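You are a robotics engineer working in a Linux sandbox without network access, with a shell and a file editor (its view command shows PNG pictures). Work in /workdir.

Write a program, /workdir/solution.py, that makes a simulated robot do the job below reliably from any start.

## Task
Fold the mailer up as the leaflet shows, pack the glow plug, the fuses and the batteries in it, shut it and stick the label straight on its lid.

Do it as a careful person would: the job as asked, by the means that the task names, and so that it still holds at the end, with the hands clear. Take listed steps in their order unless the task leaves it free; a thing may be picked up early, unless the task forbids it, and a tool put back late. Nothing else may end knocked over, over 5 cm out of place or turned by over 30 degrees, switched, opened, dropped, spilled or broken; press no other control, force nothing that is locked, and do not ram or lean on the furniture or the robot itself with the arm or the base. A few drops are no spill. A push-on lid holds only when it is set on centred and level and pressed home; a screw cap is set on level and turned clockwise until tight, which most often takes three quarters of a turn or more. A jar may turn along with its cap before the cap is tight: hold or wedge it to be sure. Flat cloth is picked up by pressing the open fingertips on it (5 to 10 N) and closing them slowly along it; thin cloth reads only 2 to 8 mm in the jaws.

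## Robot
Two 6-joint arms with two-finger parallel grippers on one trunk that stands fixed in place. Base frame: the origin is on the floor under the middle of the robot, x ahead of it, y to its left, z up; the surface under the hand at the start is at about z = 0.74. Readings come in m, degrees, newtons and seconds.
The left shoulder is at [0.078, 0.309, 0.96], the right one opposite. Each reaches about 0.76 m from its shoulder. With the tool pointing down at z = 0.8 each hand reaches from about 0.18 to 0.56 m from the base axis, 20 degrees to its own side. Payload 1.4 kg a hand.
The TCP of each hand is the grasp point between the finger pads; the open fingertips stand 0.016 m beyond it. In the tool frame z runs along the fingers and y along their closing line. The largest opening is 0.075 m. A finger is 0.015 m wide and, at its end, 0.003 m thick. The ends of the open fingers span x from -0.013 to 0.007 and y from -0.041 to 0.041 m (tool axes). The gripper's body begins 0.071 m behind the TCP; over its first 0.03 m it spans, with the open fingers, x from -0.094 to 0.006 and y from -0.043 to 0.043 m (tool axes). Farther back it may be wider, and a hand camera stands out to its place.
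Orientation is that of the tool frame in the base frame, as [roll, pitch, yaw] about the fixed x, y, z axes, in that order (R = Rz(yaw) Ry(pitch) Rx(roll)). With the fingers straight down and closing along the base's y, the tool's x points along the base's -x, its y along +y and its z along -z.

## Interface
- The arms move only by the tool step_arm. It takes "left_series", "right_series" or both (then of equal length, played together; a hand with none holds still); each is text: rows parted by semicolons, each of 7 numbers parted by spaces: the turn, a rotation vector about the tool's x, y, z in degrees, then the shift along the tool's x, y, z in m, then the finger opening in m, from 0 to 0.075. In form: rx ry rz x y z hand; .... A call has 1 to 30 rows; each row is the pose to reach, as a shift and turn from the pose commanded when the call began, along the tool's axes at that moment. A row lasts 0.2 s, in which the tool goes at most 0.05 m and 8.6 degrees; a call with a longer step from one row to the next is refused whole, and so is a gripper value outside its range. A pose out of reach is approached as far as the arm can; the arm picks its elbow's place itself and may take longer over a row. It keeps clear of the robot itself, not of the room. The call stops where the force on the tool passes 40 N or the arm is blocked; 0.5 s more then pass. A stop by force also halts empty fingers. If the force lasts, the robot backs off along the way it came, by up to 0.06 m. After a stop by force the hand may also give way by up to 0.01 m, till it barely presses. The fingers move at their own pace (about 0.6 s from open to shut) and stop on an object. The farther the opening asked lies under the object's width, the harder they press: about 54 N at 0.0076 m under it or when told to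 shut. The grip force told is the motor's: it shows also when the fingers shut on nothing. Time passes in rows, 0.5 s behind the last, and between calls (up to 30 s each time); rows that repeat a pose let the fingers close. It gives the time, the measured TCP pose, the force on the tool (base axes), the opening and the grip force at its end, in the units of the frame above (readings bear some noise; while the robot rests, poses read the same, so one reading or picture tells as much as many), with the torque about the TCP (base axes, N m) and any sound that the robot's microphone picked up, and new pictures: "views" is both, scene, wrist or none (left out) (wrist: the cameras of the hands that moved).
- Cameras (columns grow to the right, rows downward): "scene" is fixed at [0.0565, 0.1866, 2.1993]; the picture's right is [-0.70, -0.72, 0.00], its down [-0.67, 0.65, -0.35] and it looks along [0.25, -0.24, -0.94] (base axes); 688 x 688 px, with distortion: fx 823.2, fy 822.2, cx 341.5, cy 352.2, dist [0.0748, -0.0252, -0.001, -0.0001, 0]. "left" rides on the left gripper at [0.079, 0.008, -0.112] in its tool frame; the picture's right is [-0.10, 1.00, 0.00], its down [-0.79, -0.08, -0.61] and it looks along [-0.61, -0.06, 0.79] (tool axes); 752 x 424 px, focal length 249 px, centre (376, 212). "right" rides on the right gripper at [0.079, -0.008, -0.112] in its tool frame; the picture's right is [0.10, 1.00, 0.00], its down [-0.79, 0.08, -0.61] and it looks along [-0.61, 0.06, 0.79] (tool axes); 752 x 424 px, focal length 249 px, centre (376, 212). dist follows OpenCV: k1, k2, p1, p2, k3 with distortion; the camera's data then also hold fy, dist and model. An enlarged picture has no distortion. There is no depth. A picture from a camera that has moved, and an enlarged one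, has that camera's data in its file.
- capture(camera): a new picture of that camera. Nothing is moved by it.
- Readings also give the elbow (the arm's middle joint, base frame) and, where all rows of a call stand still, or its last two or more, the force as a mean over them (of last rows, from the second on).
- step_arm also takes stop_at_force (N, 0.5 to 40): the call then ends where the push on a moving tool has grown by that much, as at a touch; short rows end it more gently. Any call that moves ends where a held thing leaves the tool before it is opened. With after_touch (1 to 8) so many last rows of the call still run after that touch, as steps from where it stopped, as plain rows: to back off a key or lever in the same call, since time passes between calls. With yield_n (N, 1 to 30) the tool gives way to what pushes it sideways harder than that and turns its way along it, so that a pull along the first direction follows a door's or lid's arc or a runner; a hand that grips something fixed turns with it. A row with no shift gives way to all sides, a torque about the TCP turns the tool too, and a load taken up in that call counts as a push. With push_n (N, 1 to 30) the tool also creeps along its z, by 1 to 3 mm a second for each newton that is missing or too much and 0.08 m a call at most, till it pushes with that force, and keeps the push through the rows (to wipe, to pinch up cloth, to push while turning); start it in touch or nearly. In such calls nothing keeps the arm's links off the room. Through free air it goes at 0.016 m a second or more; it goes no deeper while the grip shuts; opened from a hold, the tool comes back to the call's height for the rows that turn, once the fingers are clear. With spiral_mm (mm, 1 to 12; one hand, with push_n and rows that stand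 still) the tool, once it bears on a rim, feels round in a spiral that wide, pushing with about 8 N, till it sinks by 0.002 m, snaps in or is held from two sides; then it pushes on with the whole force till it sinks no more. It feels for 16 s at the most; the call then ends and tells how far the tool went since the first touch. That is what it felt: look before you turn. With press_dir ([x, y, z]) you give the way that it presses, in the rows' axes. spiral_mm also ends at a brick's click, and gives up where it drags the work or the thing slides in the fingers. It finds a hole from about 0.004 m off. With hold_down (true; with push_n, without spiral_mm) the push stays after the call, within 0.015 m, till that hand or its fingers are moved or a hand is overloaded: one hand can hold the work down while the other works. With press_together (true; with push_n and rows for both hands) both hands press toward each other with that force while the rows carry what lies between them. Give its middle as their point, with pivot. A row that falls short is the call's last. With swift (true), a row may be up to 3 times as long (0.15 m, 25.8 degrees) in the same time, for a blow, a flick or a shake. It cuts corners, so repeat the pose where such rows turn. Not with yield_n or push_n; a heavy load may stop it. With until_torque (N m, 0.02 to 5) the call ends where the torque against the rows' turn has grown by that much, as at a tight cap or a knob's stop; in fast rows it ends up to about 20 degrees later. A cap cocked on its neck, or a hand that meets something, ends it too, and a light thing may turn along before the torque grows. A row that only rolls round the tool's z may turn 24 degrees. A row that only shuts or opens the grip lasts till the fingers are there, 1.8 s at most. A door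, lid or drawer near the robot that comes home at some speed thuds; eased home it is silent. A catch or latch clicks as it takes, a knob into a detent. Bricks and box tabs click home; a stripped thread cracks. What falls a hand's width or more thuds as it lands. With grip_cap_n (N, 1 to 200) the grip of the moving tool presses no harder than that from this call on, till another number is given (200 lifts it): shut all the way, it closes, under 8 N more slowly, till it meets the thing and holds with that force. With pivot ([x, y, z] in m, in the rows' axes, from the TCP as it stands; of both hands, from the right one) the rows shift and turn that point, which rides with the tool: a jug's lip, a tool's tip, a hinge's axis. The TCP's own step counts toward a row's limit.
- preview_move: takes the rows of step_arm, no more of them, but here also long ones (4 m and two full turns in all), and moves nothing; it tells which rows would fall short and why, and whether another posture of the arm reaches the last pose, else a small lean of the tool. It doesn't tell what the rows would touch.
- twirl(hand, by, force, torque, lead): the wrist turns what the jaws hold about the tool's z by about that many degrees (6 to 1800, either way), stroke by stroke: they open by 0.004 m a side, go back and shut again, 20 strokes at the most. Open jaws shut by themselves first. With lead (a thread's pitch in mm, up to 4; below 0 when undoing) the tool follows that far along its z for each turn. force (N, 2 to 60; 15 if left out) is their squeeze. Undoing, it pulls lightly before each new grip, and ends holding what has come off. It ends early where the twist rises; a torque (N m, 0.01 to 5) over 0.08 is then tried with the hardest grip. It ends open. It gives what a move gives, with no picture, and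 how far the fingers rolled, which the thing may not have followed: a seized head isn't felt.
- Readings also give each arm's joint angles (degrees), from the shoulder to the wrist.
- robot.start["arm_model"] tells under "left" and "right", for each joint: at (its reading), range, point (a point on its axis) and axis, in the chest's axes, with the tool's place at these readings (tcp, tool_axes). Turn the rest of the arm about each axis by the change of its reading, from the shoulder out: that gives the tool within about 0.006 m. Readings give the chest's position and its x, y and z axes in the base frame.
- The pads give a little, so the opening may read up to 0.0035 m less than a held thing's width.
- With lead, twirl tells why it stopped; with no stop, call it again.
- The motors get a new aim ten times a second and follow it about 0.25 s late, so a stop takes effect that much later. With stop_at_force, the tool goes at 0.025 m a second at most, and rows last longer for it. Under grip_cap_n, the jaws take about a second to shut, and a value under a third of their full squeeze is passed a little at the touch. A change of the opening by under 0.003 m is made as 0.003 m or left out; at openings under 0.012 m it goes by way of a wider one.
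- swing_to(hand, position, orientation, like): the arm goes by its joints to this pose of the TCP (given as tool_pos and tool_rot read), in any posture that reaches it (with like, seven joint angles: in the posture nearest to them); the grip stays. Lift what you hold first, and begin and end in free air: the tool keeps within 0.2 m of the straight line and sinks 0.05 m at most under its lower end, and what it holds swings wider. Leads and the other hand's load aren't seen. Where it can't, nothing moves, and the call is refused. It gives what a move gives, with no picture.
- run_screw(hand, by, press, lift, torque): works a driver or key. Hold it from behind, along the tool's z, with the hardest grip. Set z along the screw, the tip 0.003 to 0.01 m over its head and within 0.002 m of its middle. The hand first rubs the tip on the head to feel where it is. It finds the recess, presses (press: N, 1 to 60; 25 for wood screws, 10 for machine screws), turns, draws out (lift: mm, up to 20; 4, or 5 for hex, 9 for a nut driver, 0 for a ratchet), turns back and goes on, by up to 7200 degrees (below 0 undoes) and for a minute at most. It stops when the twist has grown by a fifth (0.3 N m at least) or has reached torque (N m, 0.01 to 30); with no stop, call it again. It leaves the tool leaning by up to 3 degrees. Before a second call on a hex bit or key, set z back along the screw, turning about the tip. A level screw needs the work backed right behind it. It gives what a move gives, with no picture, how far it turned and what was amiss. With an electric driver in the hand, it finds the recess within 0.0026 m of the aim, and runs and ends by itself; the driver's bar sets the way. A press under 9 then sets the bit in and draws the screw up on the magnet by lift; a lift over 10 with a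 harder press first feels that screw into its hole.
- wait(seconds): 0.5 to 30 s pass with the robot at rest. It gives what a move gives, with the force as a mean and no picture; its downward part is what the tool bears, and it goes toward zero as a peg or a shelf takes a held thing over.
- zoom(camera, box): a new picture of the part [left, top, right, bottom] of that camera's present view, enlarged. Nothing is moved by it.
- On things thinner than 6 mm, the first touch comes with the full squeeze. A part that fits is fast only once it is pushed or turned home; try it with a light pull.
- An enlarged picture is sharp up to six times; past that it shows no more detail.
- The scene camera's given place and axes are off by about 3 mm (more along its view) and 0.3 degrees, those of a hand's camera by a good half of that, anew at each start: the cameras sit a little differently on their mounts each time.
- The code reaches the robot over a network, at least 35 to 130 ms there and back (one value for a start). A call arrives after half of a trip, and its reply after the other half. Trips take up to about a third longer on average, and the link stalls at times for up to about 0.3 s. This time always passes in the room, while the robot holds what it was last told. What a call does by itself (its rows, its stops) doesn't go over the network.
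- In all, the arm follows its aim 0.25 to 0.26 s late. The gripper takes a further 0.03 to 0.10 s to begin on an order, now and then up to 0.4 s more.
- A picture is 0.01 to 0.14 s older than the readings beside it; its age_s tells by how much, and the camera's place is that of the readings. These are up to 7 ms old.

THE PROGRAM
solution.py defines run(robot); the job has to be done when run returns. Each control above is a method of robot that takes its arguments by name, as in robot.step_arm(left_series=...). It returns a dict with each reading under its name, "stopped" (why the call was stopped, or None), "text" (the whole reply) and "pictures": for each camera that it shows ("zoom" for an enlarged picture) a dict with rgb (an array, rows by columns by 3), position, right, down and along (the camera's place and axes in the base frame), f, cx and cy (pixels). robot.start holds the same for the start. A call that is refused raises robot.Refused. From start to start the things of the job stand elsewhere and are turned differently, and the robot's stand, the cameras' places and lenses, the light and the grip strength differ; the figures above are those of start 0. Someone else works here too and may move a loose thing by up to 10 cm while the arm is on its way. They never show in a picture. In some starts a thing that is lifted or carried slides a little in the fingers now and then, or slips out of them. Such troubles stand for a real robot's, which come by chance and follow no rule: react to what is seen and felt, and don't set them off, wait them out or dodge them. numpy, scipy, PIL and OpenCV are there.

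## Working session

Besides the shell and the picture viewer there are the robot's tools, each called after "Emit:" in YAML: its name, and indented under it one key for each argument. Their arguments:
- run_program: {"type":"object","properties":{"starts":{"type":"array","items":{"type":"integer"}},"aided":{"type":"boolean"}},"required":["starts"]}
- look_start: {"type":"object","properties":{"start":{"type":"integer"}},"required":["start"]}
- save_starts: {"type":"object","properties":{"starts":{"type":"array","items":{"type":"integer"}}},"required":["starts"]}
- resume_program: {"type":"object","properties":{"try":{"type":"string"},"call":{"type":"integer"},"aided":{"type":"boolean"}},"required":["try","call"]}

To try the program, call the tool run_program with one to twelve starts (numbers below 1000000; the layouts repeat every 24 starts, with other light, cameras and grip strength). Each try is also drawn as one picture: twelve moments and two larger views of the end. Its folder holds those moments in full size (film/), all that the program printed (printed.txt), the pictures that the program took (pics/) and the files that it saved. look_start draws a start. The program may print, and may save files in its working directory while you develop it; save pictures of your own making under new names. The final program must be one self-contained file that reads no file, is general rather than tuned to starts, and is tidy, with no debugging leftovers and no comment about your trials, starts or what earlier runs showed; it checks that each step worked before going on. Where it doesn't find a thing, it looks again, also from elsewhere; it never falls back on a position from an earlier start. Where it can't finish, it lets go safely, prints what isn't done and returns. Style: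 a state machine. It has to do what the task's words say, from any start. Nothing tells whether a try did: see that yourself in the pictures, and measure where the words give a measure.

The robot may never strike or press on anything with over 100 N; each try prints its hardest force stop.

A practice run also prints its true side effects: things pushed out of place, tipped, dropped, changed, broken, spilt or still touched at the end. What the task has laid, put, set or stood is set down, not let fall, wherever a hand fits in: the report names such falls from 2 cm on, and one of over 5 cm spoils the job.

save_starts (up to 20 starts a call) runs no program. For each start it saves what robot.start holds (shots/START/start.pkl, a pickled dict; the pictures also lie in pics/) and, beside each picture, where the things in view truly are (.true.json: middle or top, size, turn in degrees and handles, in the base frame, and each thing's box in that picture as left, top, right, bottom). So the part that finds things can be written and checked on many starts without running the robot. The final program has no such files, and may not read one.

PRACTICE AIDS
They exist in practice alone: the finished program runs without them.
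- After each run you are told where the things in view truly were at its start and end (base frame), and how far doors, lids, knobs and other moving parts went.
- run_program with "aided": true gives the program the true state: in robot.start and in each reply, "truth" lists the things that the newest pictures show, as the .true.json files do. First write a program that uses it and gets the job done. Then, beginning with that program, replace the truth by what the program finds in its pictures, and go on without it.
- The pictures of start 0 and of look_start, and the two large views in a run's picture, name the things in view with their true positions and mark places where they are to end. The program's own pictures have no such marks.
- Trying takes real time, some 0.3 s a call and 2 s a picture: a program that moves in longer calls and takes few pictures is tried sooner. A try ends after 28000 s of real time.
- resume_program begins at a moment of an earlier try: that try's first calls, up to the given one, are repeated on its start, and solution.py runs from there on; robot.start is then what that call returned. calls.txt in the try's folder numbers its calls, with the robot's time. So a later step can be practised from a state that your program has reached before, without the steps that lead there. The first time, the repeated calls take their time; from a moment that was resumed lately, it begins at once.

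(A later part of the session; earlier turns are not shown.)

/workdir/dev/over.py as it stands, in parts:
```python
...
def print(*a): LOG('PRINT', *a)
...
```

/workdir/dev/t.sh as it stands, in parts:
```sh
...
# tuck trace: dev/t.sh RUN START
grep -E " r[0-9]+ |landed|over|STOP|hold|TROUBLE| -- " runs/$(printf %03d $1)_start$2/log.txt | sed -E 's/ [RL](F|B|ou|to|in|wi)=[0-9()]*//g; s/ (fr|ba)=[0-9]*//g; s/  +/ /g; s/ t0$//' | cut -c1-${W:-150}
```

```bash
cd /workdir && cat src/38_moves.py
```

```text
# ---------------------------------------------------------------- where fingers meet the card

CARD = 2 * HALF
WALL = 61       # the height of a double wall
LID = 60.5      # the height of the shut lid
ELASTIC = 16    # a crease bent by less than this springs back all the way
WALLS = ('front', 'back')
SIDES = {1: 'right', -1: 'left'}
KEPT = 0.55     # the share of a deep bend that stays
MIDDLE = pose([0, 40, 0])       # the flat mailer turns in the least room about this point
LIFTED = 10     # from this angle on, fingers get under a panel's edge
UPRIGHT = 64    # an ear that stays at this angle is folded


def on_edge(panel, angles, x, R, overlap):
    """Shut fingers that bear on a panel's free edge from outside and reach past it by the overlap."""
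    F, away = panel_frames(angles)[panel], AWAY[panel]
    edge = away * (OUTLINE[panel] @ away[:2]).max() + abs(np.cross(away, UP)) * x
    along, normal = F[:3, :3] @ away, F[:3, 2]
    inward = -R[:, 1] * np.sign(R[:, 1] @ away)
    face = unit(np.cross(np.cross(away, UP), inward))
    face = unit(face * -np.sign(face @ R[:, 2]) + 0.17 * inward)
    tip = apply(F, edge - UP * HALF) - overlap * (face if face @ normal > 0 else along)
    return pose(tip - 3 * inward, R)


def on_face(panel, angles, spot, R):
    """Shut fingers that bear on a panel's outer face, with their tips behind a spot on it."""
    F = panel_frames(angles)[panel]
    points = SHUT_FINGERS @ R.T @ F[:3, :3] + [*spot, 0]
    depth = points[outside(OUTLINE[panel], points) < 0, 2].max() + HALF
    return pose(apply(F, [*spot, -depth]), R)


class Bend:
    """The way of a hand that bends a crease.

    place(angles) gives the hand's pose. panel is the one that it pushes: across, and inward to its crease.
    give tells how far other creases yield meanwhile.
    """

    def __init__(self, angles, crease, panel, place, push, inward=0.0, give=None):
        self.rest, self.crease, self.panel, self.place = dict(angles), crease, panel, place
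        self.push, self.inward, self.give = push, inward, give or {}
        self.start = angles[crease]
        self.shift, self.outward, self.easing = np.zeros(3), 0.0, (45, 75)
        self.marks = (60, 100, 125)     # the angles at which the hand checks that it keeps its way

    def load(self, angle):
        return np.clip((angle - self.start) / ELASTIC, 0, 1)

    def angles(self, angle):
        given = {name: self.rest[name] + give * self.load(angle) for name, give in self.give.items()}
        return {**self.rest, **given, self.crease: angle}

    def pose(self, angle):
        return shifted(self.place(self.angles(angle)), self.shift)

    def opening(self, angle):
        return 0

    def directions(self, angle):
        """Along the pushed panel, away from its crease, and across it."""
        F = panel_frames(self.angles(angle))[self.panel]
        return F[:3, :3] @ AWAY[self.panel], F[:3, 2]

    def aside(self, angle):
        """The level direction in which the fingers come off the card."""
        along, across = self.directions(angle)
        upright_crease = self.panel.endswith(('ear', 'wing'))
        return heading(bearing(-across)) if upright_crease else AWAY[self.panel]

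    def force(self, angle):
        along, across = self.directions(angle)
        return across * self.push * self.load(angle) + along * (self.outward - np.interp(angle, self.easing, [self.inward, 0]))

    def left_at(self, angle):
        """The angle that the crease keeps after it was bent to this one."""
        return max(self.start, KEPT * angle - np.interp(angle, [20, 130], [8, 0]))

    def outcome(self, angle):
        """The angles that all creases concerned keep."""
        given = {name: self.rest[name] + max(0, give - ELASTIC) for name, give in self.give.items()}
        return {**given, self.crease: self.left_at(angle)}


def room_under(panel, angles, R):
    """How far fingers can reach past a panel's edge before they meet the table."""
    return max(0, on_edge(panel, angles, 0, R, 0)[2, 3] - standing(R, 0, 0)[2, 3])


def edge_bend(angles, crease, panel, x, R, overlap, push, inward, give=None):
    """A bend by a free edge, with as much of the overlap as there is room for."""
    overlap = min(overlap, room_under(panel, angles, R) / -R[2, 2])
    return Bend(angles, crease, panel, lambda bent: on_edge(panel, bent, x, R, overlap), push, inward, give)


class Prise(Bend):
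    """Lifts a flat panel with one hand: one finger bears on the card behind the crease, and the other grips the edge."""

    def __init__(self, angles, panel, x, camera):
        super().__init__(angles, panel, panel, None, 0)
        away = AWAY[panel]
        edge = away * (OUTLINE[panel] @ away[:2]).max() + [x, 0, HALF]
        self.first, self.width = pose(edge + away * (5 - OPEN / 2), attitude(camera, (bearing(away), 2.2))), OPEN

    def pose(self, angle):
        away = AWAY[self.panel]
        pivot = self.first[:3, 3] - away * (self.width / 2 + 1.5) + UP * HALF
        R = turn(np.cross(away, UP) * (angle - self.start) / 1.1)
        return pose(pivot - R @ pivot, R) @ self.first

    def opening(self, angle):
        return OPEN


class Lift(Bend):
    """Lifts a flat side: the pad of an open finger bears on its edge from outside, and rises."""

    def __init__(self, angles, side):
        super().__init__(angles, side + ' outer', side + ' inner', None, 2.5, 9.5, {side + ' top': 30, side + ' inner': 16})
        self.easing, self.sign = (2, 25), AWAY[self.panel][0]

    def pose(self, angle):
        T = on_edge(self.panel, self.angles(angle), 0, leaning(off_the_lid(self.rest), 7, self.sign), 0)
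        return shifted(T, self.shift - T[:3, 1] * np.sign(T[0, 1]) * self.sign * (3 + self.opening(angle) / 2))

    def opening(self, angle):
        return 44


def leaning(forward, outward, sign):
    """With the lid away from the robot: a hand that leans back from the lid, and out to the side of that sign."""
    return attitude(-90, (-90, forward), (90 - 90 * sign, outward))


def off_the_lid(angles):
    """How far a hand over a side has to lean back to keep clear of the lid."""
    return np.interp(angles['back'], [58, 90], [0, 27])


def ear_bend(angles, ear):
    sign = AWAY[ear][0]

    def place(bent):
        angle = bent[ear]
        if 'front' in ear:
            R = leaning(np.interp(angle, [0, 150], [5, 25]), np.interp(angle, [0, 150], [20, 10]), sign)
            return on_face(ear, bent, (sign * 122, -84), R)
        R = leaning(np.interp(angle, [15, 85, 150], [0, 38, 45]), np.interp(angle, [70, 150], [45, 12]), sign)
        return on_face(ear, bent, (sign * 119, 80), R)

    return Bend(angles, ear, ear, place, 1.8, 0.8)


def wing_bend(angles, wing):
    sign = AWAY[wing][0]

    def place(bent):
        angle = bent[wing]
        bent['lid'] += np.interp(angle, [40, 110, 150], [2, 0, -13]) * min(1, (angle - angles[wing]) / ELASTIC)
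        return on_face(wing, bent, (sign * 118, 174), leaning(np.interp(angle, [15, 85, 155], [0, 35, 48]), 50, sign))

    bend = Bend(angles, wing, wing, place, 1.8, 0.8)
    bend.marks = (45, 75, 100, 125)
    return bend


def on_base(sign):
    return standing(leaning(32, 12, sign), sign * 35, -2, CARD)


def over_wall(sign):
    """Fingertips on the base, from a hand that reaches over a double wall."""
    return standing(leaning(27, 15, sign), sign * 28, -6, CARD)


def on_wall(sign, lean=35):
    return standing(leaning(28, lean, sign), sign * 89, -12, WALL)


def on_front(angles, camera, x, lean):
    """Fingers astride the front wall."""
    R = attitude(camera, (camera, lean), (-90, np.clip(90 - angles['front'], 0, 24)))
    return pose(apply(panel_frames(angles)['front'], [x * cos(camera), -88, 0]), R)


def on_corner(angles, sign, lean, opening, panel):
    """Fingers astride the flap's crease, with the front one on the flap or the back one on the lid."""
    R = attitude(90 - 90 * sign, (90 - 90 * sign, 27), (-90, lean))
    way = 1 if panel == 'flap' else -1
    spot = apply(panel_frames(angles)[panel], (sign * -18, 227.3 + 30 * way, -HALF))
    return pose(spot + R[:, 1] * np.sign(R[1, 1]) * way * opening / 2 - R[:, 2] * 3, R)


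def on_flap(angles, sign):
    """Fingers that take the flap by its faces."""
    R = attitude(90 - 90 * sign, (90 - 90 * sign, 20), (-90, angles['back'] + angles['lid'] + angles['flap'] - 90))
    return pose(apply(panel_frames(angles)['flap'], (sign * 25, 236, 0)), R)


def between(stages, step=12):
    """Rows of numbers that lead from each stage to the next, without the first."""
    stages = np.array(stages, float)
    return [a + t * (b - a) for a, b in zip(stages, stages[1:])
            for t in np.linspace(0, 1, int(abs(b - a).max() / step) + 2)[1:]]


def ear_spots(angles, sign, reach=35):
    """Spots on the slanting top edges of the front and the back ear at one side, this far from their creases."""
    frames, side = panel_frames(angles), SIDES[sign]
    x, y = sign * (90 + reach), np.interp(reach, [28, 52.5], [111, 97])
    return np.array([apply(frames[side + ' front ear'], (x, -y, 0)), apply(frames[side + ' back ear'], (x, y, 0))])


def on_ears(angles, sign, reach=35):
    """Open fingers that lie across these spots: their pose and opening."""
    front, back = ear_spots(angles, sign, reach)
    R = attitude(90 + 90 * sign, (90 - 90 * sign, 50))
    return pose((front + back) / 2 + R @ [14, 0, 8], R), back[1] - front[1] - 9


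def double_wall(sign):
    """The angles of a side that is rolled in."""
    return {SIDES[sign] + part: angle for part, angle in ((' outer', 90), (' top', 88), (' inner', 92), (' front ear', 90), (' back ear', 90))}


class Roll(Bend):
    """Raises a side wall and rolls its inner wall down: first with one finger, then between the two.

    Its angle is the outer wall's up to 90, and goes on with the turn of the inner wall.
    """

    def __init__(self, angles, side):
        super().__init__(angles, side + ' outer', side + ' inner', None, 1.7, 1.0)
        self.top, self.sign = side + ' top', AWAY[self.panel][0]
        turned = angles[self.top] + angles[self.panel]
        self.begun = 105 + turned if turned > 65 else 0      # the angle to which an earlier roll has left it

    def angles(self, angle):
        turned = max(self.rest[self.top] + self.rest[self.panel] + 15 * self.load(angle), angle - 90)
        top = min(turned * 0.72, 105)
        return {**self.rest, self.crease: min(angle, 90), self.top: top, self.panel: turned - top}

    def grasp(self, angle):
        """The hand's pose and opening."""
        if angle < self.begun:
            T, opening = self.grasp(self.begun)
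            frames = [panel_frames(self.angles(stage))[self.crease] for stage in (angle, self.begun)]
            return frames[0] @ inv(frames[1]) @ T, opening
        lean = np.interp(angle, [90, 180, 240], [30, 13, -7])
        R = leaning(31, lean, self.sign)
        outward = R[:, 1] * np.sign(R[0, 1]) * self.sign
        upper = on_edge(self.panel, self.angles(angle), 0, R, np.interp(angle, [220, 250], [36, 10]))
        upper = shifted(upper, -outward * np.interp(angle, [150, 225], [0, 3]))
        wall = 93.2 + HALF + np.interp(angle, [135, 190, 245], [30, 16, 4])
        opening = 72 if angle < 135 else np.clip((wall - self.sign * upper[0, 3]) / cos(lean), 14, 72)
        return shifted(upper, outward * opening / 2), opening

    def pose(self, angle):
        return self.grasp(angle)[0]

    def opening(self, angle):
        return self.grasp(angle)[1]

    def force(self, angle):
        along, across = self.directions(angle)
        wall = -AWAY[self.panel] * np.interp(angle, [200, 270], [0, 2])
        push = np.interp(angle, [60, 120, 160, 220, 240], [self.push, 3, 5.5, 5.5, 1]) * self.load(angle)
        return across * push + along * np.interp(angle, [45, 90, 220, 240], [-1, 0, 0, 2]) + wall

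    def outcome(self, angle):
        return double_wall(self.sign)


def has_handle(angles):
    """Whether the mailer can be taken by its front wall."""
    return angles['front'] > 45 > angles['lid']


def flat_spots(angles):
    """Where fingertips can bear on the mailer to drag it."""
    if angles['lid'] > 45:
        return [(0, 0, LID)]
    spots = [('base', 0, 0), ('lid', 0, 168), ('flap', 0, 248), ('back', 0, 85)]
    for sign, side in SIDES.items():
        spots += [(panel, sign * x, y) for panel, x, y in (
            ('base', 60, 0), (side + ' inner', 188, 0), (side + ' outer', 122, 0), ('front', 45, -84),
            (side + ' front ear', 112, -84), (side + ' back ear', 112, 84), (side + ' wing', 100, 180))]
    frames = panel_frames(angles)
    return [(x, y, CARD) for panel, x, y in spots if apply(frames[panel], (x, y, 0))[2] < 9]


# ---------------------------------------------------------------- the order of the folds

class Move:
    """A bend up to a goal, by the right hand (sign 1) or the left one (-1), and where the other hand holds the mailer.

    keys are poses that the hands pass, each with its hand's sign.
    """

    def __init__(self, sign, bend, goal, held=None, holding='press'):
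        self.sign, self.bend, self.goal, self.held, self.holding = sign, bend, goal, held, holding
        self.name = 'bending the %s to %d degrees' % (bend.crease, goal)
        poses = [bend.pose(angle) for angle in np.linspace(bend.start, goal, 4)]
        self.beside = shifted(poses[0], bend.aside(bend.start) * (9 if isinstance(bend, Lift) else 12))
        self.above = shifted(self.beside, -poses[0][:3, 2] * 55)
        self.keys = [(sign, T) for T in poses + [shifted(self.beside, bend.aside(bend.start) * bend.opening(bend.start) / 2), raised(self.above, 85)]]
        self.keys += [] if held is None else [(-sign, held), (-sign, raised(held, 85))]


def raised(T, height):
    return shifted(T, UP * max(0, height - T[2, 3]))


def wall_move(angles, side, enough):
    """The next move that stands the back wall up, and the front wall to this angle, with the lid to the left (side 1) or the right (-1)."""
    x, camera = -35 * side, 90 + 90 * side
    if any(angles[name] > 40 for name in PANELS if name.endswith('ear')):
        return None
    if angles['back'] < 30 and angles['flap'] < LIFTED:
        return Move(-side, Prise(angles, 'flap', x, camera), 42)
    if angles['front'] < LIFTED:
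        return Move(-side, Prise(angles, 'front', x, camera), 42)
    if angles['back'] < 60 and angles['front'] < 45:
        bend = edge_bend(angles, 'back', 'flap', 1.5 * x, attitude(camera, (90, 35)), 22, 1.3, 0.7, {'lid': 12, 'flap': 4})
        return Move(-side, bend, 131, standing(attitude(camera, (-90, 50)), 0, -35, CARD))
    if angles['front'] < enough:
        lean, y = (35, 35) if angles['back'] < 30 else (10, 13)
        bend = edge_bend(angles, 'front', 'front', x, attitude(camera, (-90, 45)), 16, 5.5, 2)
        bend.marks = (60, 85, 97, 108, 118, 128)
        return Move(side, bend, 139, standing(attitude(camera, (90, lean)), x, y, CARD))
    return None


def rolled(angles, sign):
    """Whether a side is a double wall. Only then does its outer wall stay upright."""
    outer, top, inner = (angles[SIDES[sign] + part] for part in (' outer', ' top', ' inner'))
    return outer > 80 and top + inner > 90


def holding_down(angles, sign):
    return over_wall(sign) if rolled(angles, sign) else on_base(sign)


def ear_move(angles):
    """The next move that folds an ear in, with the lid away from the robot."""
    for sign, side in SIDES.items():
        for ear in (side + ' back ear', side + ' front ear'):
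            if angles[ear] < UPRIGHT and angles[side + ' outer'] < 25:
                return Move(sign, ear_bend(angles, ear), 150, holding_down(angles, -sign))
    return None


def side_move(angles):
    """The next move that lifts both sides off the table, raises one and rolls it into a double wall."""
    rooms = {sign: room_under(side + ' inner', angles, leaning(0, 0, sign)) for sign, side in SIDES.items() if not rolled(angles, sign)}
    for sign in sorted(rooms, key=lambda sign: rooms[sign] >= 4):
        side, room, held = SIDES[sign], rooms[sign], holding_down(angles, -sign)
        outer, top, inner = (side + part for part in (' outer', ' top', ' inner'))
        if room < 4:
            return Move(sign, Lift(angles, side), 17, held)
        if room < 68 and angles[outer] < 45:
            R = leaning(off_the_lid(angles), 25, sign)
            return Move(sign, edge_bend(angles, outer, inner, 0, R, min(room - 2, 14), 1.7, 2, {top: 12, inner: 16}), 70, held)
        if rolled(angles, -sign):
            return Move(sign, Roll(angles, side), 250, on_front(angles, 90 + 90 * sign, 40, 42), 'pinch')
        return Move(sign, Roll(angles, side), 250, on_ears(angles, -sign)[0], 'clamp')
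    return None


def wing_move(angles, enough):
    """The next move that folds a wing of the lid to this angle, while the other hand pinches the front wall."""
    for sign, side in SIDES.items():
        if angles[side + ' wing'] < enough:
            return Move(sign, wing_bend(angles, side + ' wing'), 168, on_front(angles, 90 + 90 * sign, 40, 25), 'pinch')
    return None


def rehearse(angles, next_move):
    """All moves that follow from these angles, and the angles in the end."""
    moves = []
    while move := next_move(angles):
        moves.append(move)
        angles = {**angles, **move.bend.outcome(move.goal)}
    return moves, angles
```

```bash
cd /workdir && python3 - <<'E'
from PIL import Image
d='runs/112_start122/fit/'
ims=[Image.open(d+n).convert('RGB') for n in ('075.jpg','079.jpg')]
print([i.size for i in ims])
o=Image.new('RGB',(max(i.size[0] for i in ims),sum(i.size[1] for i in ims)));y=0
for im in ims: o.paste(im,(0,y)); y+=im.size[1]
o.save('dev/a.png')
E
sed -n 1,60p src/20_model.py
```

```text
[(1504, 424), (1504, 424)]

# ---------------------------------------------------------------- the mailer's shape

HALF = 1.4      # half the thickness of the card


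def quarter(x, y, r, first):
    return [(x + r * cos(a), y + r * sin(a)) for a in first + np.linspace(0, 90, 5)]


def cut_pattern():
    """For each panel: its parent, a point on its crease, the way away from the crease, and its outline."""
    flap = [(-77.7, 224.3), (77.7, 224.3)] + quarter(55.7, 255, 22, 0) + quarter(-55.7, 255, 22, 90)
    ear = [(90, 60), (138.5, 60), (142.5, 64), (142.5, 97), (118, 111), (90, 113)]
    wing = [(82, 117), (95, 120.3), (105, 127.3), (115, 139), (131.5, 163.5), (131.5, 201), (82, 218)]
    inner = [(158, -54), (214.7, -51), (214.7, 51), (158, 54)]
    panels = {'base': (None, (0, 0), (0, 1), rectangle(-93.2, 93.2, -56.6, 56.6)),
              'front': ('base', (0, -56.6), (0, -1), rectangle(-90, 90, -114.8, -56.6)),
              'back': ('base', (0, 56.6), (0, 1), rectangle(-90, 90, 56.6, 114.8)),
              'lid': ('back', (0, 114.8), (0, 1), rectangle(-82, 82, 114.8, 224.3)),
              'flap': ('lid', (0, 224.3), (0, 1), flap)}
    for s, side in ((1, 'right '), (-1, 'left ')):
        def mirrored(outline, t=1):
            return (np.array(outline) * (s, t))[::s * t]
        panels[side + 'front ear'] = ('front', (s * 90, 0), (s, 0), mirrored(ear, -1))
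        panels[side + 'back ear'] = ('back', (s * 90, 0), (s, 0), mirrored(ear))
        panels[side + 'outer'] = ('base', (s * 93.2, 0), (s, 0), mirrored(rectangle(93.2, 151.2, -58.2, 58.2)))
        panels[side + 'top'] = (side + 'outer', (s * 151.2, 0), (s, 0), mirrored(rectangle(151.2, 158, -55, 55)))
        panels[side + 'inner'] = (side + 'top', (s * 158, 0), (s, 0), mirrored(inner))
        panels[side + 'wing'] = ('lid', (s * 82, 0), (s, 0), mirrored(wing))
    return ({n: p[0] for n, p in panels.items()}, {n: np.r_[p[1], 0.0] for n, p in panels.items()},
            {n: np.r_[p[2], 0.0] for n, p in panels.items()}, {n: np.array(p[3], float) for n, p in panels.items()})


PARENT, CREASE, AWAY, OUTLINE = cut_pattern()
PANELS = list(PARENT)
SLOTS = [rectangle(x - 2.2, x + 2.2, y - 12, y + 12) for x in (-86.2, 86.2) for y in (-30, 30)]


def panel_frames(angles):
    """Where each panel's flat coordinates lie in the mailer's frame at these crease angles."""
    frames = {'base': pose(UP * HALF)}
    for name in PANELS[1:]:
        away = AWAY[name]
        R = turn(np.array([away[1], -away[0], 0]) * angles[name])
        frames[name] = frames[PARENT[name]] @ pose(CREASE[name] - R @ CREASE[name], R)
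    return frames


def edge_samples(spacing=4):
    """Points along all cut edges and creases: panel number, place, tangent, outward normal, is a crease."""
    samples = []
    loops = [(name, OUTLINE[name], 1) for name in PANELS] + [('base', slot, -1) for slot in SLOTS]
    for name, outline, sign in loops:
        joined = [other for other in PANELS if PARENT[other] == name or PARENT[name] == other]
        for a, b in zip(outline, np.roll(outline, -1, 0)):
            along = unit(b - a)
            out = sign * np.array([along[1], -along[0]])
            n = max(1, int(np.linalg.norm(b - a) / spacing))
            for p in a + np.outer((np.arange(n) + 0.5) / n, b - a):
```

View /workdir/dev/a.png

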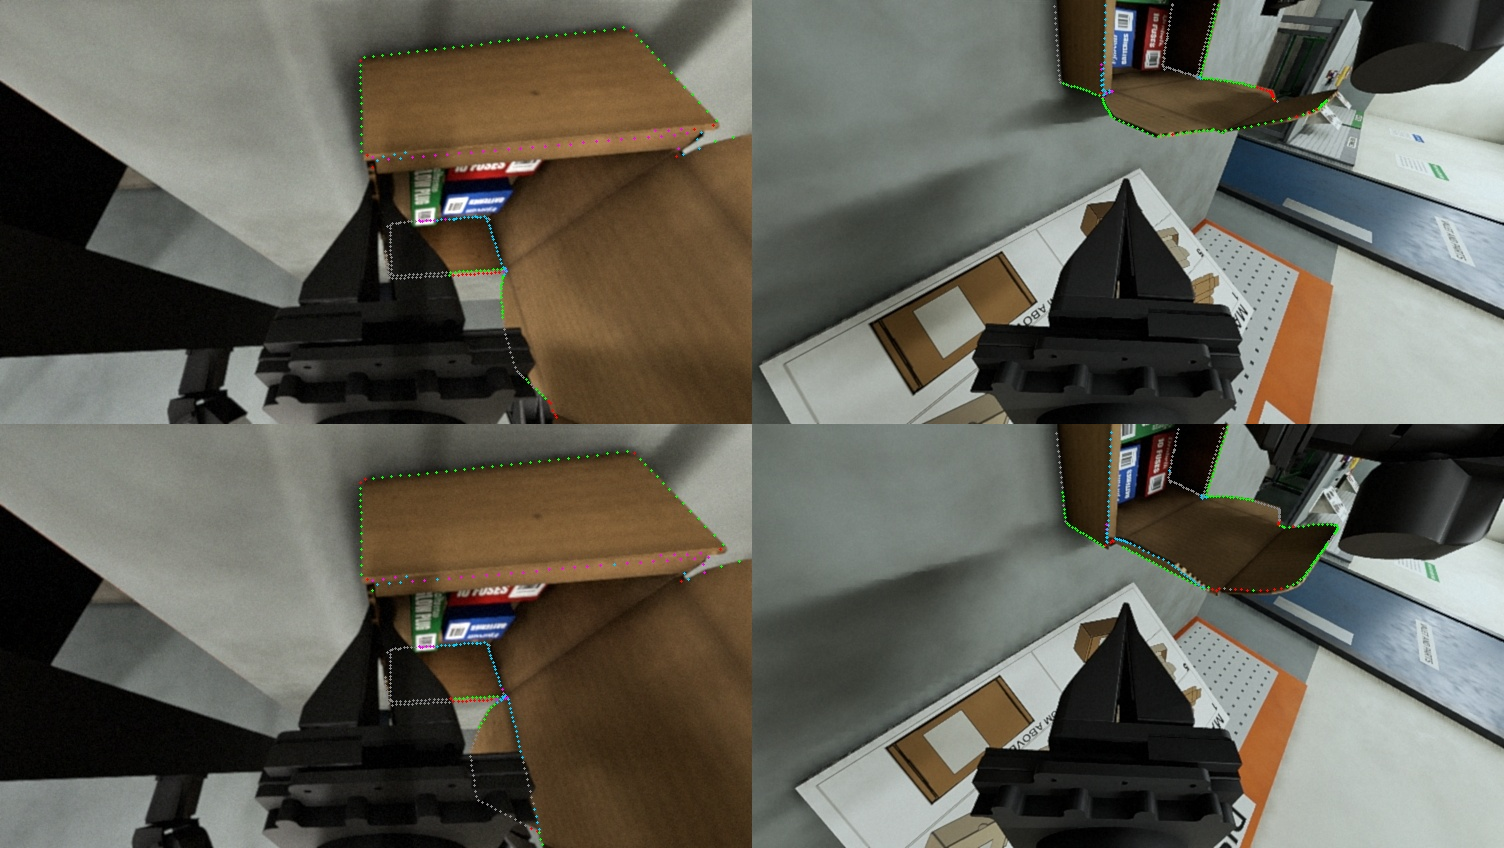

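```bash
cd /workdir && for s in 119 120 121 123 124 125 127 128; do echo == $s; awk '/touch (right|left) wing/{f=1} f&&/(touch|stroke|dwell)/{print} /dwell/{f=0}' runs/112_start$s/log.txt | sed -E 's/array\(//g; s/\]\)/]/g; s/ +/ /g; s/\[ /[/g; s/ \]/]/g; s/([0-9])\.[0-9]?([] ,])/\1\2/g; s/(fr|ba|R[BF]|L[BF]|[RL]ou|[RL]to|[RL]in|fl)=-?[0-9]+ //g; s/ t-?[0-9]+$//; s/aim \[[^]]*\] //; s/^ ?[0-9]+ //; s/stroke //; s/ push / p/; s/ out / o/; s/ off / d/' | head -12 | grep -v dwell | tr '\n' ';' | cut -c1-760; echo; done; sed -n '/def touch/,/def prise/p' src/40_skills.py
```

```text
== 119
touch right wing [-1 -3 -4] F [0 4 -0];48/45 d6 p1 o0 r [110 36 124] F [1 4 -0] | Rwi=13 @418,1,-88;61/75 d4 p1 o0 r [105 31 122] F [3 3 -0] | Rwi=30 @417,1,-88;91/100 d7 p3 o0 r [87 29 122] F [3 5 -1] | Rwi=89 @417,1,-88;125/125 d16 p4 o1 r [51 22 123] F [1 -3 0] | li=-3 Rwi=133 @418,1,-88;168/168 d3 p3 o0 r [45 60 121] F [2 -5 2] | li=-8 Rwi=172 @418,1,-88;touch left wing [1 -5 -4] F [-0 5 -1];51/45 d4 p1 o0 l [-113 32 118] F [-2 3 -0] | Lwi=37 @418,1,-87;71/75 d2 p1 o-0 l [-101 25 118] F [-2 2 -0] | Lwi=62 @418,1,-87;96/100 d3 p1 o-1 l [-83 25 119] F [-1 2 -1] | Lwi=94 @418,1,-87;123/125 d4 p2 o-0 l [-64 31 118] F [-3 -3 1] | li=-3 Lwi=124 @418,1,-88;

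== 120
touch right wing [-0 -4 -4] F [0 6 -0];51/45 d4 p1 o0 r [113 31 118] F [3 4 0] | Rwi=39 @431,-12,-91;70/75 d2 p1 o-0 r [102 24 118] F [3 3 -0] | Rwi=59 @431,-12,-91;95/100 d3 p1 o-1 r [84 24 120] F [1 3 -0] | Rwi=90 @431,-12,-91;123/125 d2 p2 o-0 r [64 30 120] F [3 -4 0] | li=-2 Rwi=122 @431,-12,-91;165/168 d7 p2 o-0 r [52 60 115] F [2 -5 2] | li=-9 Rwi=164 @431,-12,-91;168/168 d3 p3 o0 r [49 61 117] F [1 -3 1] | li=-9 Rwi=166 @431,-12,-91;touch left wing [1 -3 -5] F [-1 6 -1];50/45 d2 p1 o0 l [-112 33 118] F [-0 4 -0] | Lwi=36 @432,-12,-91;73/75 d1 p1 o0 l [-99 25 120] F [-1 3 0] | Lwi=63 @432,-12,-91;98/100 d1 p1 o-0 l [-82 22 119] F [-2 2 -1] | Lwi=98 @432,-12,-91;

== 121
touch right wing [-0 -2 -4] F [-0 4 -0];50/45 d4 p1 o0 r [113 32 120] F [2 4 -0] | Rwi=38 @427,3,-89;74/75 d2 p1 o0 r [99 24 119] F [2 2 -0] | Rwi=67 @427,3,-89;97/100 d1 p1 o-0 r [83 23 119] F [2 2 -0] | Rwi=94 @427,3,-89;123/125 d1 p1 o-0 r [64 31 121] F [2 -2 1] | li=-2 Rwi=123 @427,3,-89;165/168 d6 p2 o-0 r [51 60 115] F [1 -4 1] | li=-8 Rwi=166 @428,3,-89;166/168 d4 p2 o0 r [49 60 115] F [2 -4 1] | li=-8 Rwi=167 @428,3,-89;touch left wing [0 -3 -3] F [-0 6 -0];49/45 d3 p1 o0 l [-113 33 119] F [-1 3 -0] | Lwi=38 @429,3,-90;75/75 d6 p1 o0 l [-100 20 117] F [-2 3 -1] | Lwi=67 @429,3,-89;95/100 d1 p1 o-1 l [-84 23 119] F [-1 2 -0] | Lwi=92 @429,3,-90;

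== 123
touch right wing [-1 -5 -4] F [1 5 -0];50/45 d3 p1 o0 r [112 35 121] F [1 4 -0] | Rwi=27 @416,-9,-90;73/75 d2 p1 o0 r [100 24 120] F [2 2 -0] | Rwi=60 @416,-9,-90;97/100 d0 p1 o-0 r [83 23 120] F [2 2 -1] | Rwi=93 @416,-9,-90;121/125 d3 p2 o-0 r [66 31 119] F [4 -4 -0] | Rwi=119 @416,-9,-90;165/168 d7 p2 o-0 r [52 61 114] F [1 -4 2] | li=-8 Rwi=158 @417,-7,-89;167/168 d4 p3 o0 r [49 61 115] F [2 -4 2] | li=-8 Rwi=160 @417,-7,-89;touch left wing [1 -4 -4] F [0 6 -1];52/45 d3 p1 o0 l [-112 32 118] F [-2 5 -1] | Lwi=45 @415,-7,-90;74/75 d2 p1 o-0 l [-99 24 118] F [-1 2 -0] | Lwi=68 @415,-7,-90;95/100 d3 p1 o-0 l [-84 25 120] F [-2 2 -0] | Lwi=92 @415,-7,-90;

== 124
touch right wing [-0 -3 -3] F [0 4 -1];44/45 d4 p1 o0 r [112 38 122] F [2 5 -0] | Rwi=25 @421,-14,-90;70/75 d1 p1 o0 r [101 26 120] F [3 3 -0] | Rwi=59 @420,-15,-90;103/100 d4 p2 o-0 r [77 19 119] F [1 2 -0] | Rwi=104 @420,-15,-90;123/125 d2 p2 o-0 r [65 33 120] F [3 -3 1] | li=-3 Rwi=125 @420,-15,-90;164/168 d4 p2 o-0 r [50 59 116] F [1 -4 1] | li=-8 Rwi=170 @420,-14,-90;166/168 d3 p3 o-0 r [49 61 117] F [2 -5 2] | li=-8 Rwi=172 @420,-14,-90;touch left wing [-0 -4 -3] F [-1 6 -1];52/45 d4 p1 o0 l [-113 31 119] F [-2 3 -0] | Lwi=42 @419,-15,-91;70/75 d2 p1 o-0 l [-101 25 120] F [-3 3 -0] | Lwi=62 @419,-15,-91;93/100 d2 p1 o-1 l [-85 24 121] F [-1 2 -0] | Lwi=90 @419,-15,-91;

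== 125
touch right wing [-1 -3 -4] F [1 5 -0];43/45 d2 p1 o0 r [114 38 121] F [2 4 0] | Rwi=24 @409,-2,-88;71/75 d1 p2 o0 r [100 26 118] F [3 3 -0] | Rwi=62 @409,-2,-88;104/100 d5 p2 o0 r [77 17 118] F [1 3 -1] | Rwi=104 @409,-2,-88;124/125 d4 p2 o-0 r [67 34 121] F [3 -2 2] | li=-2 Rwi=124 @409,-2,-88;169/168 d2 p2 o-0 r [48 61 117] F [1 -5 2] | li=-8 Rwi=172 @409,-2,-88;touch left wing [-1 -3 -6] F [-1 5 -1];51/45 d5 p1 o0 l [-114 31 116] F [-1 3 -1] | Lwi=45 @410,-2,-88;70/75 d1 p1 o-0 l [-101 26 118] F [-2 2 -1] | Lwi=66 @410,-2,-88;95/100 d2 p1 o-1 l [-84 24 118] F [-1 1 0] | Lwi=94 @410,-2,-88;122/125 d2 p2 o-0 l [-64 30 121] F [-3 -4 2] | li=-2 Lwi=124 @410,-2,-88;

== 127
touch right wing [-1 -3 -4] F [0 6 -1];49/45 d3 p1 o0 r [113 34 119] F [2 3 -0] | Rwi=36 @426,-2,-89;77/75 d5 p1 o0 r [98 21 117] F [2 3 -0] | Rwi=73 @426,-2,-89;96/100 d2 p1 o-0 r [83 23 118] F [2 2 -1] | Rwi=96 @426,-2,-89;122/125 d2 p1 o-0 r [66 33 120] F [3 -3 1] | li=-2 Rwi=124 @426,-2,-89;164/168 d6 p2 o-0 r [49 59 114] F [2 -3 1] | li=-7 Rwi=169 @426,-2,-89;167/168 d4 p3 o-0 r [49 61 116] F [2 -4 2] | li=-7 Rwi=172 @426,-2,-89;touch left wing [0 -5 -6] F [-1 5 -0];53/45 d4 p1 o0 l [-112 31 118] F [-2 4 -0] | Lwi=44 @424,-2,-90;70/75 d1 p0 o-0 l [-101 26 119] F [-2 3 0] | Lwi=63 @424,-2,-90;95/100 d3 p1 o-0 l [-84 26 120] F [-2 2 -2] | Lwi=93 @424,-2,-90;

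== 128
touch right wing [-0 -3 -4] F [1 5 -0];48/45 d3 p1 o0 r [112 35 121] F [1 5 -0] | Rwi=27 @418,-10,-90;70/75 d2 p1 o0 r [100 27 121] F [3 3 -0] | Rwi=59 @418,-10,-90;100/100 d3 p2 o0 r [80 20 120] F [1 3 -1] | Rwi=98 @418,-10,-90;123/125 d3 p2 o-0 r [63 30 120] F [2 -4 2] | Rwi=122 @418,-10,-90;165/168 d8 p2 o-0 r [53 60 114] F [3 -4 1] | li=-8 Rwi=163 @418,-10,-90;167/168 d4 p2 o0 r [49 61 116] F [1 -4 1] | li=-8 Rwi=165 @418,-10,-90;touch left wing [-0 -5 -5] F [-0 6 -1];48/45 d3 p1 o0 l [-114 34 121] F [-2 5 -0] | Lwi=28 @417,-10,-90;70/75 d1 p1 o0 l [-101 26 120] F [-3 3 0] | Lwi=57 @417,-10,-90;100/100 d2 p2 o-0 l [-80 20 119] F [-1 2 -1] | Lwi=100 @417,-10,-90;

    def touch(self, move):
        """One hand holds the mailer, and the other comes against the card where the bend begins."""
        arm, holder, bend = self.hand[move.sign], self.hand[-move.sign], move.bend
        touch, aside = bend.pose(bend.start), bend.aside(bend.start)
        above, beside = move.above, move.beside
        if move.holding == 'pinch':
            self.park(arm)
            self.approach(90, (holder, move.held))
            self.pinch(holder, move.held)
            self.rig.play(Path(holder).to(holder.true_pose(), -UP * 16, rows=2))
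            self.approach(80, (arm, above))
        elif move.holding == 'clamp':
            self.approach(90, (holder, move.held), (arm, above))
            self.clamp(holder, -move.sign)
        else:
            self.approach(80, (holder, move.held), (arm, above))
            self.hold(holder, move.held, np.clip(4.5 * bend.push, 19, HOLD), aside * min(6, 2 + bend.inward))
        self.mailer.expect({name: self.angles[name] for name in bend.outcome(bend.start)}, 5)
        self.mailer.expect({bend.crease: bend.start}, UNSURE)
        height = touch[2, 3] - standing(touch[:3, :3], 0, 0, 0, bend.opening(bend.start))[2, 3]
        down = -UP * np.interp(height, [0, 3], [3.5 if isinstance(bend, Lift) else 1, 0])
        path = Path(arm).grip(bend.opening(bend.start)).to(self.at(above)).to(self.at(blend(above, beside, 0.75))).to(self.at(beside), down, rows=2)
        self.rig.play(path.to(self.at(touch), down - self.way(aside) * bend.inward, rows=3).dwell())
        error = self.where(arm)[:3, 3] - touch[:3, 3]
        LOG('touch', bend.crease, error, 'F', self.mailer.M[:3, :3].T @ arm.felt)
        if isinstance(bend, Lift):
            bend.shift = np.clip(error, -6, 6)
        elif np.linalg.norm(error) > 15:
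            raise Trouble('the fingers did not get behind the ' + bend.panel)

    def follow(self, arm, bend, start, goal):
        path = Path(arm)
        for angle in np.linspace(start, goal, int((goal - start) / 11) + 2)[1:]:
            path.grip(bend.opening(angle)).to(self.at(bend.pose(angle)), self.way(bend.force(angle)), 10 if isinstance(bend, Lift) else 30)
        return path

    def stroke(self, arm, bend, goal):
        """Bends a crease towards the goal, harder while the fingers lag behind, and tells the angle reached."""
        angles = np.arange(bend.start, goal + 30)
        places = np.array([bend.pose(angle)[:3, 3] for angle in angles])
        marks = [bend.start] + [mark for mark in bend.marks if bend.start + 20 < mark < goal - 12] + [goal] * 4
        for start, mark in zip(marks, marks[1:]):
            self.rig.play(self.follow(arm, bend, start, mark))
            here = self.where(arm)[:3, 3]
            misses = np.linalg.norm(places - here, axis=1)
            reached = angles[misses.argmin()]
            REP('   stroke %.0f/%.0f off %.0f push %.1f out %.1f' % (reached, mark, misses.min(), bend.push, bend.outward), arm)
            if misses.min() > 32 or reached > goal - 2 - bend.inward / 2:
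                break
            along, across = bend.directions(reached)
            bend.push += np.clip(0.2 * (bend.pose(mark)[:3, 3] - here) @ across, -1, 2)
            if reached > 50:
                bend.outward += np.clip(0.2 * (places[misses.argmin()] - here) @ along, -1, 2.5)
        return reached

    def release(self, arm, bend, angle):
        """The fingers go back with the card until it stays, and get clear of it."""
        path, rest = Path(arm), bend.left_at(angle)
        for step in np.linspace(angle, rest, int((angle - rest) / 15) + 2)[1:]:
            path.to(self.at(shifted(bend.pose(step), bend.aside(step) * 12 * isinstance(bend, Lift))))
        self.mailer.expect(bend.outcome(angle), 6)
        self.rig.play(path.by(self.way(bend.aside(rest)) * 12).by(-path.pose[:3, 2] * 55))

    def fold(self, move):
        """Bends a crease past the angle at which it is to stay, lets it set, and looks at it."""
        arm = self.hand[move.sign]
        self.touch(move)
        reached = self.stroke(arm, move.bend, move.goal)
        if move.goal > 60:
            self.rig.wait(3)
            REP('   dwell', arm)
        self.release(arm, move.bend, reached)
        self.let_off(move)

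    def let_off(self, move):
        """Both hands rise from the mailer after a move, and look at it."""
        arm, holder = self.hand[move.sign], self.hand[-move.sign]
        if move.holding == 'pinch':
            self.rig.play(self.up(arm, 90))
            self.unpinch(holder)
        self.withdraw(90, arm, holder)

    def prise(self, move):
```

```bash
cd /workdir && cat dev/ob2.py; sed -n '/^class EdgeFit/,$p' src/30_vision.py
```

```text
# obs(path) -> tracker, pictures, live truth, with the present src
import glob,io,pickle,os,sys,time,numpy as np,cv2
G={};src=''.join(open(f).read() for f in sorted(glob.glob(os.environ.get('SRC','/workdir/src')+'/*.py')))+open('/workdir/dev/over.py').read()
exec(compile(src,'all','exec'),G);DEV=G['DEV'];DEV.robot=None;DEV.log=open('/dev/null','w')
globals().update({k:v for k,v in G.items() if k not in('print','__builtins__')})
def obs(path):
    k,pics,live=Un(open(path,'rb')).load();P=[]
    for d,png in pics:
        T=d['pose'];data=dict(rgb=cv2.imdecode(png,1),f=d['focal'][0],fy=d['focal'][1],cx=d['centre'][0]+.5,cy=d['centre'][1]+.5,dist=d['distortion'],position=(T[:3,3]+UP*740)/1000,right=T[:3,0],down=T[:3,1],along=T[:3,2])
        P.append(Picture(data,d['camera'],*([k.rig.arms.get(d['camera'])] if 'hand_parts' in G else [])))
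    return k,P,live
class EdgeFit:
    """Fits the cameras' poses in the mailer's frame, and the loose creases' angles, to the edges in pictures."""

    def __init__(self, views, spread, angles, loose, nudges, reaches):
        self.views, self.first_angles, self.loose, self.n = views, angles, dict(loose), len(spread)
        self.x = np.r_[nudges, np.zeros(len(loose))]
        self.prior = np.diag(np.r_[np.zeros(self.n), [1 / loose[name] ** 2 for name in self.loose]])
        self.prior[:self.n, :self.n] = np.linalg.inv(spread)
        for reach in reaches:
            self.improve(reach)
        self.angles = self.angles_at(self.x[self.n:])
        self.merit = self.matched - self.missed - self.x @ self.prior @ self.x

    def angles_at(self, changes):
        return {**self.first_angles, **{name: self.first_angles[name] + c for name, c in zip(self.loose, changes)}}

    def evidence(self, number, reach):
        """For the edges in one view: their Jacobian, which are rims, and what the picture has near them."""
        view, columns = self.views[number], np.r_[6 * number:6 * number + 6, self.n:len(self.x)]
        x = self.x[columns]
        edges = edges_in_view(view.picture, view.nudged(x), self.angles_at(x[6:]))
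        seen, faces, U, N, rim = [part[edges[-1] | (reach <= 12)] for part in edges]

        def offsets(x):
            X = edge_places(self.angles_at(x[6:]), seen, faces)[0]
            return ((view.picture.pixels(X, view.nudged(x)) - U) * N).sum(1)

        J = np.zeros((len(seen), len(self.x)))
        J[:, columns] = slope(offsets, x)
        return (J, rim, *edge_candidates(view.picture, U, N, rim, reach), EDGE_PANEL[seen], U, np.full(len(U), number))

    def improve(self, reach):
        parts = zip(*[self.evidence(number, reach) for number in range(len(self.views))])
        J, rim, place, strength, hidden, panel, U, number = map(np.concatenate, parts)
        change, each = np.zeros(len(self.x)), np.arange(len(J))
        for scale in reach * np.array([0.7, 0.5, 0.4, 0.3, 0.3]):
            score = strength / (1 + ((place - (J @ change)[:, None]) / scale) ** 2) ** 2
            best = score.argmax(1)
            weight = score[each, best] * np.where(rim, 1, 0.5) / (4 * scale ** 2 + 1)
            H = J.T @ (J * weight[:, None]) + self.prior
            change = np.linalg.solve(H, J.T @ (weight * place[each, best]) - self.prior @ self.x)
        self.x = self.x + change
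        self.covariance = np.linalg.inv(H)
        good = (strength[each, best] > 0) & (abs(place[each, best] - J @ change) < 1.5)
        bad = ~good & ~hidden & rim
        self.matched, self.missed = int(good.sum()), int(bad.sum())
        self.astray = [name for n, name in enumerate(PANELS) if bad[panel == n].sum() > 10 + (good & rim)[panel == n].sum()]
        self.marks = U, good, rim, hidden, number


# ---------------------------------------------------------------- what is known

UNSURE = 10     # a crease's doubt from which on any angle is tried for it


def shapes(name):
    """The angles that are worth trying for a crease, for a side's three creases together, and for the lid with its flap."""
    side, _, part = name.partition(' ')
    if part == 'outer':
        return [{side + ' outer': outer, side + ' top': top, side + ' inner': inner} for outer, top, inner in
                ((0, 14, 0), (18, 16, 4), (35, 20, 8), (52, 22, 10), (52, 38, 40), (55, 48, 62), (72, 45, 50), (90, 50, 50), (90, 84, 96))]
    ajar = [{'lid': angle, 'flap': 58} for angle in range(20, 71, 10) if name == 'lid']
    return [] if part in ('top', 'inner') else [{name: angle} for angle in range(0, 111, 10)] + ajar


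class Tracker:
    """A Kalman filter on the arms' joint offsets, the cameras' mounts and the mailer's place; and its creases."""

    OFFSETS = {'left': slice(0, 6), 'right': slice(9, 15)}
    MOUNTS = {'left': slice(6, 9), 'right': slice(15, 18)}
    SCENE, PLACE = slice(18, 24), slice(24, 27)
    MEANS = {'left': slice(27, 33), 'right': slice(33, 39)}     # about these the offsets vary with the posture
    VARIATION = 0.9
    UNMODELLED = np.array([1.0, 1.0, 1.0, 0.25, 0.25, 0.25])
    SURPRISE = np.diag(([1.0] * 6 + [0] * 3) * 2 + [0] * 6 + [6, 6, 2] + [0] * 12) ** 2

    def __init__(self, rig):
        self.rig = rig
        self.x = np.zeros(39)
        self.P = np.diag(([0] * 6 + [1.2] * 3) * 2 + [3, 3, 5, 0.3, 0.3, 0.3, 100, 100, 30] + [1.2, 1.2, 1.5, 2, 2, 2] * 2) ** 2
        for name in HANDS:
            self.drift(name, 0)
        self.angles = {name: 0.0 for name in PANELS[1:]}
        self.doubt = {name: 0.0 for name in PANELS[1:]}
        self.fixed = set()      # the creases that are locked
        self.postures = {name: arm.angles for name, arm in rig.arms.items()}

    @property
    def M(self):
        return flat_pose(*self.x[self.PLACE])

    def place(self, x, y, yaw, shift=10, twist=3):
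        """The mailer is now about here."""
        self.x[self.PLACE] = x, y, yaw
        self.P[self.PLACE, :] = self.P[:, self.PLACE] = 0
        self.disturb(shift, twist)

    def follow(self, spot, place, twist):
        """A spot of the mailer has been taken to this place, and the mailer turned by this much."""
        yaw = self.x[self.PLACE][2] + twist
        self.place(*(place - turn(UP * yaw) @ spot)[:2], yaw)

    def disturb(self, shift, twist):
        self.P[self.PLACE, self.PLACE] += np.diag([shift, shift, twist]) ** 2

    def drift(self, name, kept):
        """An arm has moved: its offsets keep only this share of their difference from their means."""
        joints, F = self.OFFSETS[name], np.eye(len(self.x))
        F[joints, joints], F[joints, self.MEANS[name]] = np.eye(6) * kept, np.eye(6) * (1 - kept)
        self.x, self.P = F @ self.x, F @ self.P @ F.T
        self.P[joints, joints] += np.eye(6) * (1 - kept ** 2) * self.VARIATION ** 2

    def camera(self, picture, x=None):
        """The true pose of the camera that has just taken this picture."""
        x = self.x if x is None else x
        if picture.camera == 'scene':
            error = x[self.SCENE]
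            return picture.pose @ pose(error[:3], turn(error[3:]))
        arm = self.rig.arms[picture.camera]
        mount = inv(arm.forward(arm.angles)) @ picture.pose
        return arm.true_pose(x[self.OFFSETS[arm.name]]) @ mount @ pose(x[self.MOUNTS[arm.name]])

    def search(self, picture, middle, span, twist):
        """The place (x, y, yaw) within these bounds at which the mailer's shape covers the most card."""
        C = self.camera(picture)
        frames = panel_frames(self.angles)
        X, R = edge_places(self.angles, slice(None, None, 5), np.zeros(len(EDGE_PANEL[::5])))
        out = np.einsum('nij,nj->ni', R, EDGE_OUT[::5])
        bare = card_met(frames, apply(inv(self.M), C[:3, 3]), X + 12 * out)[1] < 0
        points = np.vstack([X - 12 * out, (X + 12 * out)[bare]])
        weights = np.r_[np.ones(len(X)), -np.ones(bare.sum())]
        card = np.where(picture.is_card(), 1, -0.4).astype(np.float32)

        def best(middle, span, twist, step):
            blur = 0.4 * step * picture.focal[0] / np.linalg.norm(C[:3, 3] - [*middle[:2], 0])
            layer = cv2.copyMakeBorder(cv2.GaussianBlur(card, (0, 0), blur), 1, 1, 1, 1, cv2.BORDER_CONSTANT, 0)
            steps = np.arange(-span, span + 1, step)
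            places = np.array([(middle[0] + x, middle[1] + y, 0) for x in steps for y in steps])
            found = []
            for yaw in middle[2] + np.arange(-twist, twist + 1, step / 2):
                U = picture.pixels(places[:, None] + points @ turn(UP * yaw).T, C)
                U = np.clip(U + 1.5, 0, picture.size + 1).astype(int)
                scores = layer[U[..., 1], U[..., 0]] @ weights
                found.append((scores.max(), *places[scores.argmax(), :2], yaw))
            return sorted(found, reverse=True)

        return max(best(rough[1:], 18, 9, 6)[0] for rough in best(middle, span, twist, 20)[:5])[1:]

    def expect(self, angles, doubt):
        """These creases have been bent, to about these angles."""
        for name in set(angles) - self.fixed:
            self.angles[name], self.doubt[name] = angles[name], max(doubt, self.doubt[name])

    def know(self, angles, doubt):
        """These creases are held at these angles; without any doubt, for good."""
        self.angles.update(angles)
        self.doubt.update(dict.fromkeys(angles, doubt))
        self.fixed.update(angles if doubt == 0 else ())

    def fit(self, pictures):
        """The best fit of the mailer to pictures, near where it is thought to be, and the filter's state after it."""
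        def relative(picture, x):
            return inv(flat_pose(*x[self.PLACE])) @ self.camera(picture, x)

        views = [View(picture, relative(picture, self.x)) for picture in pictures]
        J = slope(lambda x: np.concatenate([view.nudge_to(relative(view.picture, x)) for view in views]), self.x)
        loose = {name: max(doubt, 3) for name, doubt in self.doubt.items()
                 if name not in self.fixed and (doubt > 1.5 or abs(self.angles[name]) > 8)}
        guesses = []
        for P, reaches, odds in ((self.P, [12], 15), (self.P + self.SURPRISE, [30, 20, 12], 0), (self.P + self.SURPRISE, [12], 0)):
            spread = J @ P @ J.T + np.diag(np.tile(self.UNMODELLED, len(views)) ** 2)
            fit = EdgeFit(views, spread, self.angles, loose, np.zeros(len(J)), reaches + [8, 5, 3, 3])
            guesses.append((fit.merit + odds, fit, P, spread))
        _, fit, P, spread = max(guesses, key=lambda guess: guess[0])
        for name in PANELS[1:]:
            if loose.get(name, 0) >= UNSURE or name in set(fit.astray) - self.fixed and fit.matched > fit.missed:
                for shape in shapes(name):
                    if max(abs(angle - fit.angles[crease]) for crease, angle in shape.items()) > 5:
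                        loose.update({crease: max(6, loose.get(crease, 0)) for crease in shape})
                        other = EdgeFit(views, spread, {**fit.angles, **shape}, loose, fit.x[:fit.n], [8, 8, 5, 3, 3])
                        fit = other if other.merit > fit.merit + 8 and other.matched > fit.matched + 4 else fit
        gain = P @ J.T @ np.linalg.inv(spread)
        return fit, self.x + gain @ fit.x[:fit.n], P - gain @ (spread - fit.covariance[:fit.n, :fit.n]) @ gain.T

    def observe(self, *pictures):
        """Fits the mailer to pictures just taken, seeks it if it is not where it was, and tells whether it was found."""
        for name in [picture.camera for picture in pictures if picture.camera in HANDS]:
            now = self.rig.arms[name].angles
            moved, self.postures[name] = abs(now - self.postures[name]), now
            self.drift(name, 1 / np.hypot(1, 0.11 + 0.014 * moved + 0.009 * moved.max()))
        known = self.x.copy(), self.P.copy()
        fit, x, P = self.fit(pictures)
        for camera in ('scene',) + HANDS:
            if fit.missed > 0.25 * fit.matched:
                self.place(*self.search(self.rig.picture(camera), known[0][self.PLACE], 120, 90), 8, 3)
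                other = self.fit(pictures)
                fit, x, P = other if other[0].merit > fit.merit + 30 else (fit, x, P)
        self.last_fit = fit
        if fit.matched < 50 or fit.missed > 0.45 * fit.matched:
            self.x, self.P = known
            return False
        self.x, self.P = x, P
        self.angles.update(fit.angles)
        for (name, doubt), variance in zip(fit.loose.items(), fit.covariance.diagonal()[fit.n:]):
            self.doubt[name] = min(doubt, 3 * variance ** 0.5 + 0.2 * doubt)
        for name, arm in self.rig.arms.items():
            change = self.x[self.OFFSETS[name]] - arm.offset
            arm.offset, arm.aim = arm.offset + change, arm.aim + change
        return True
```

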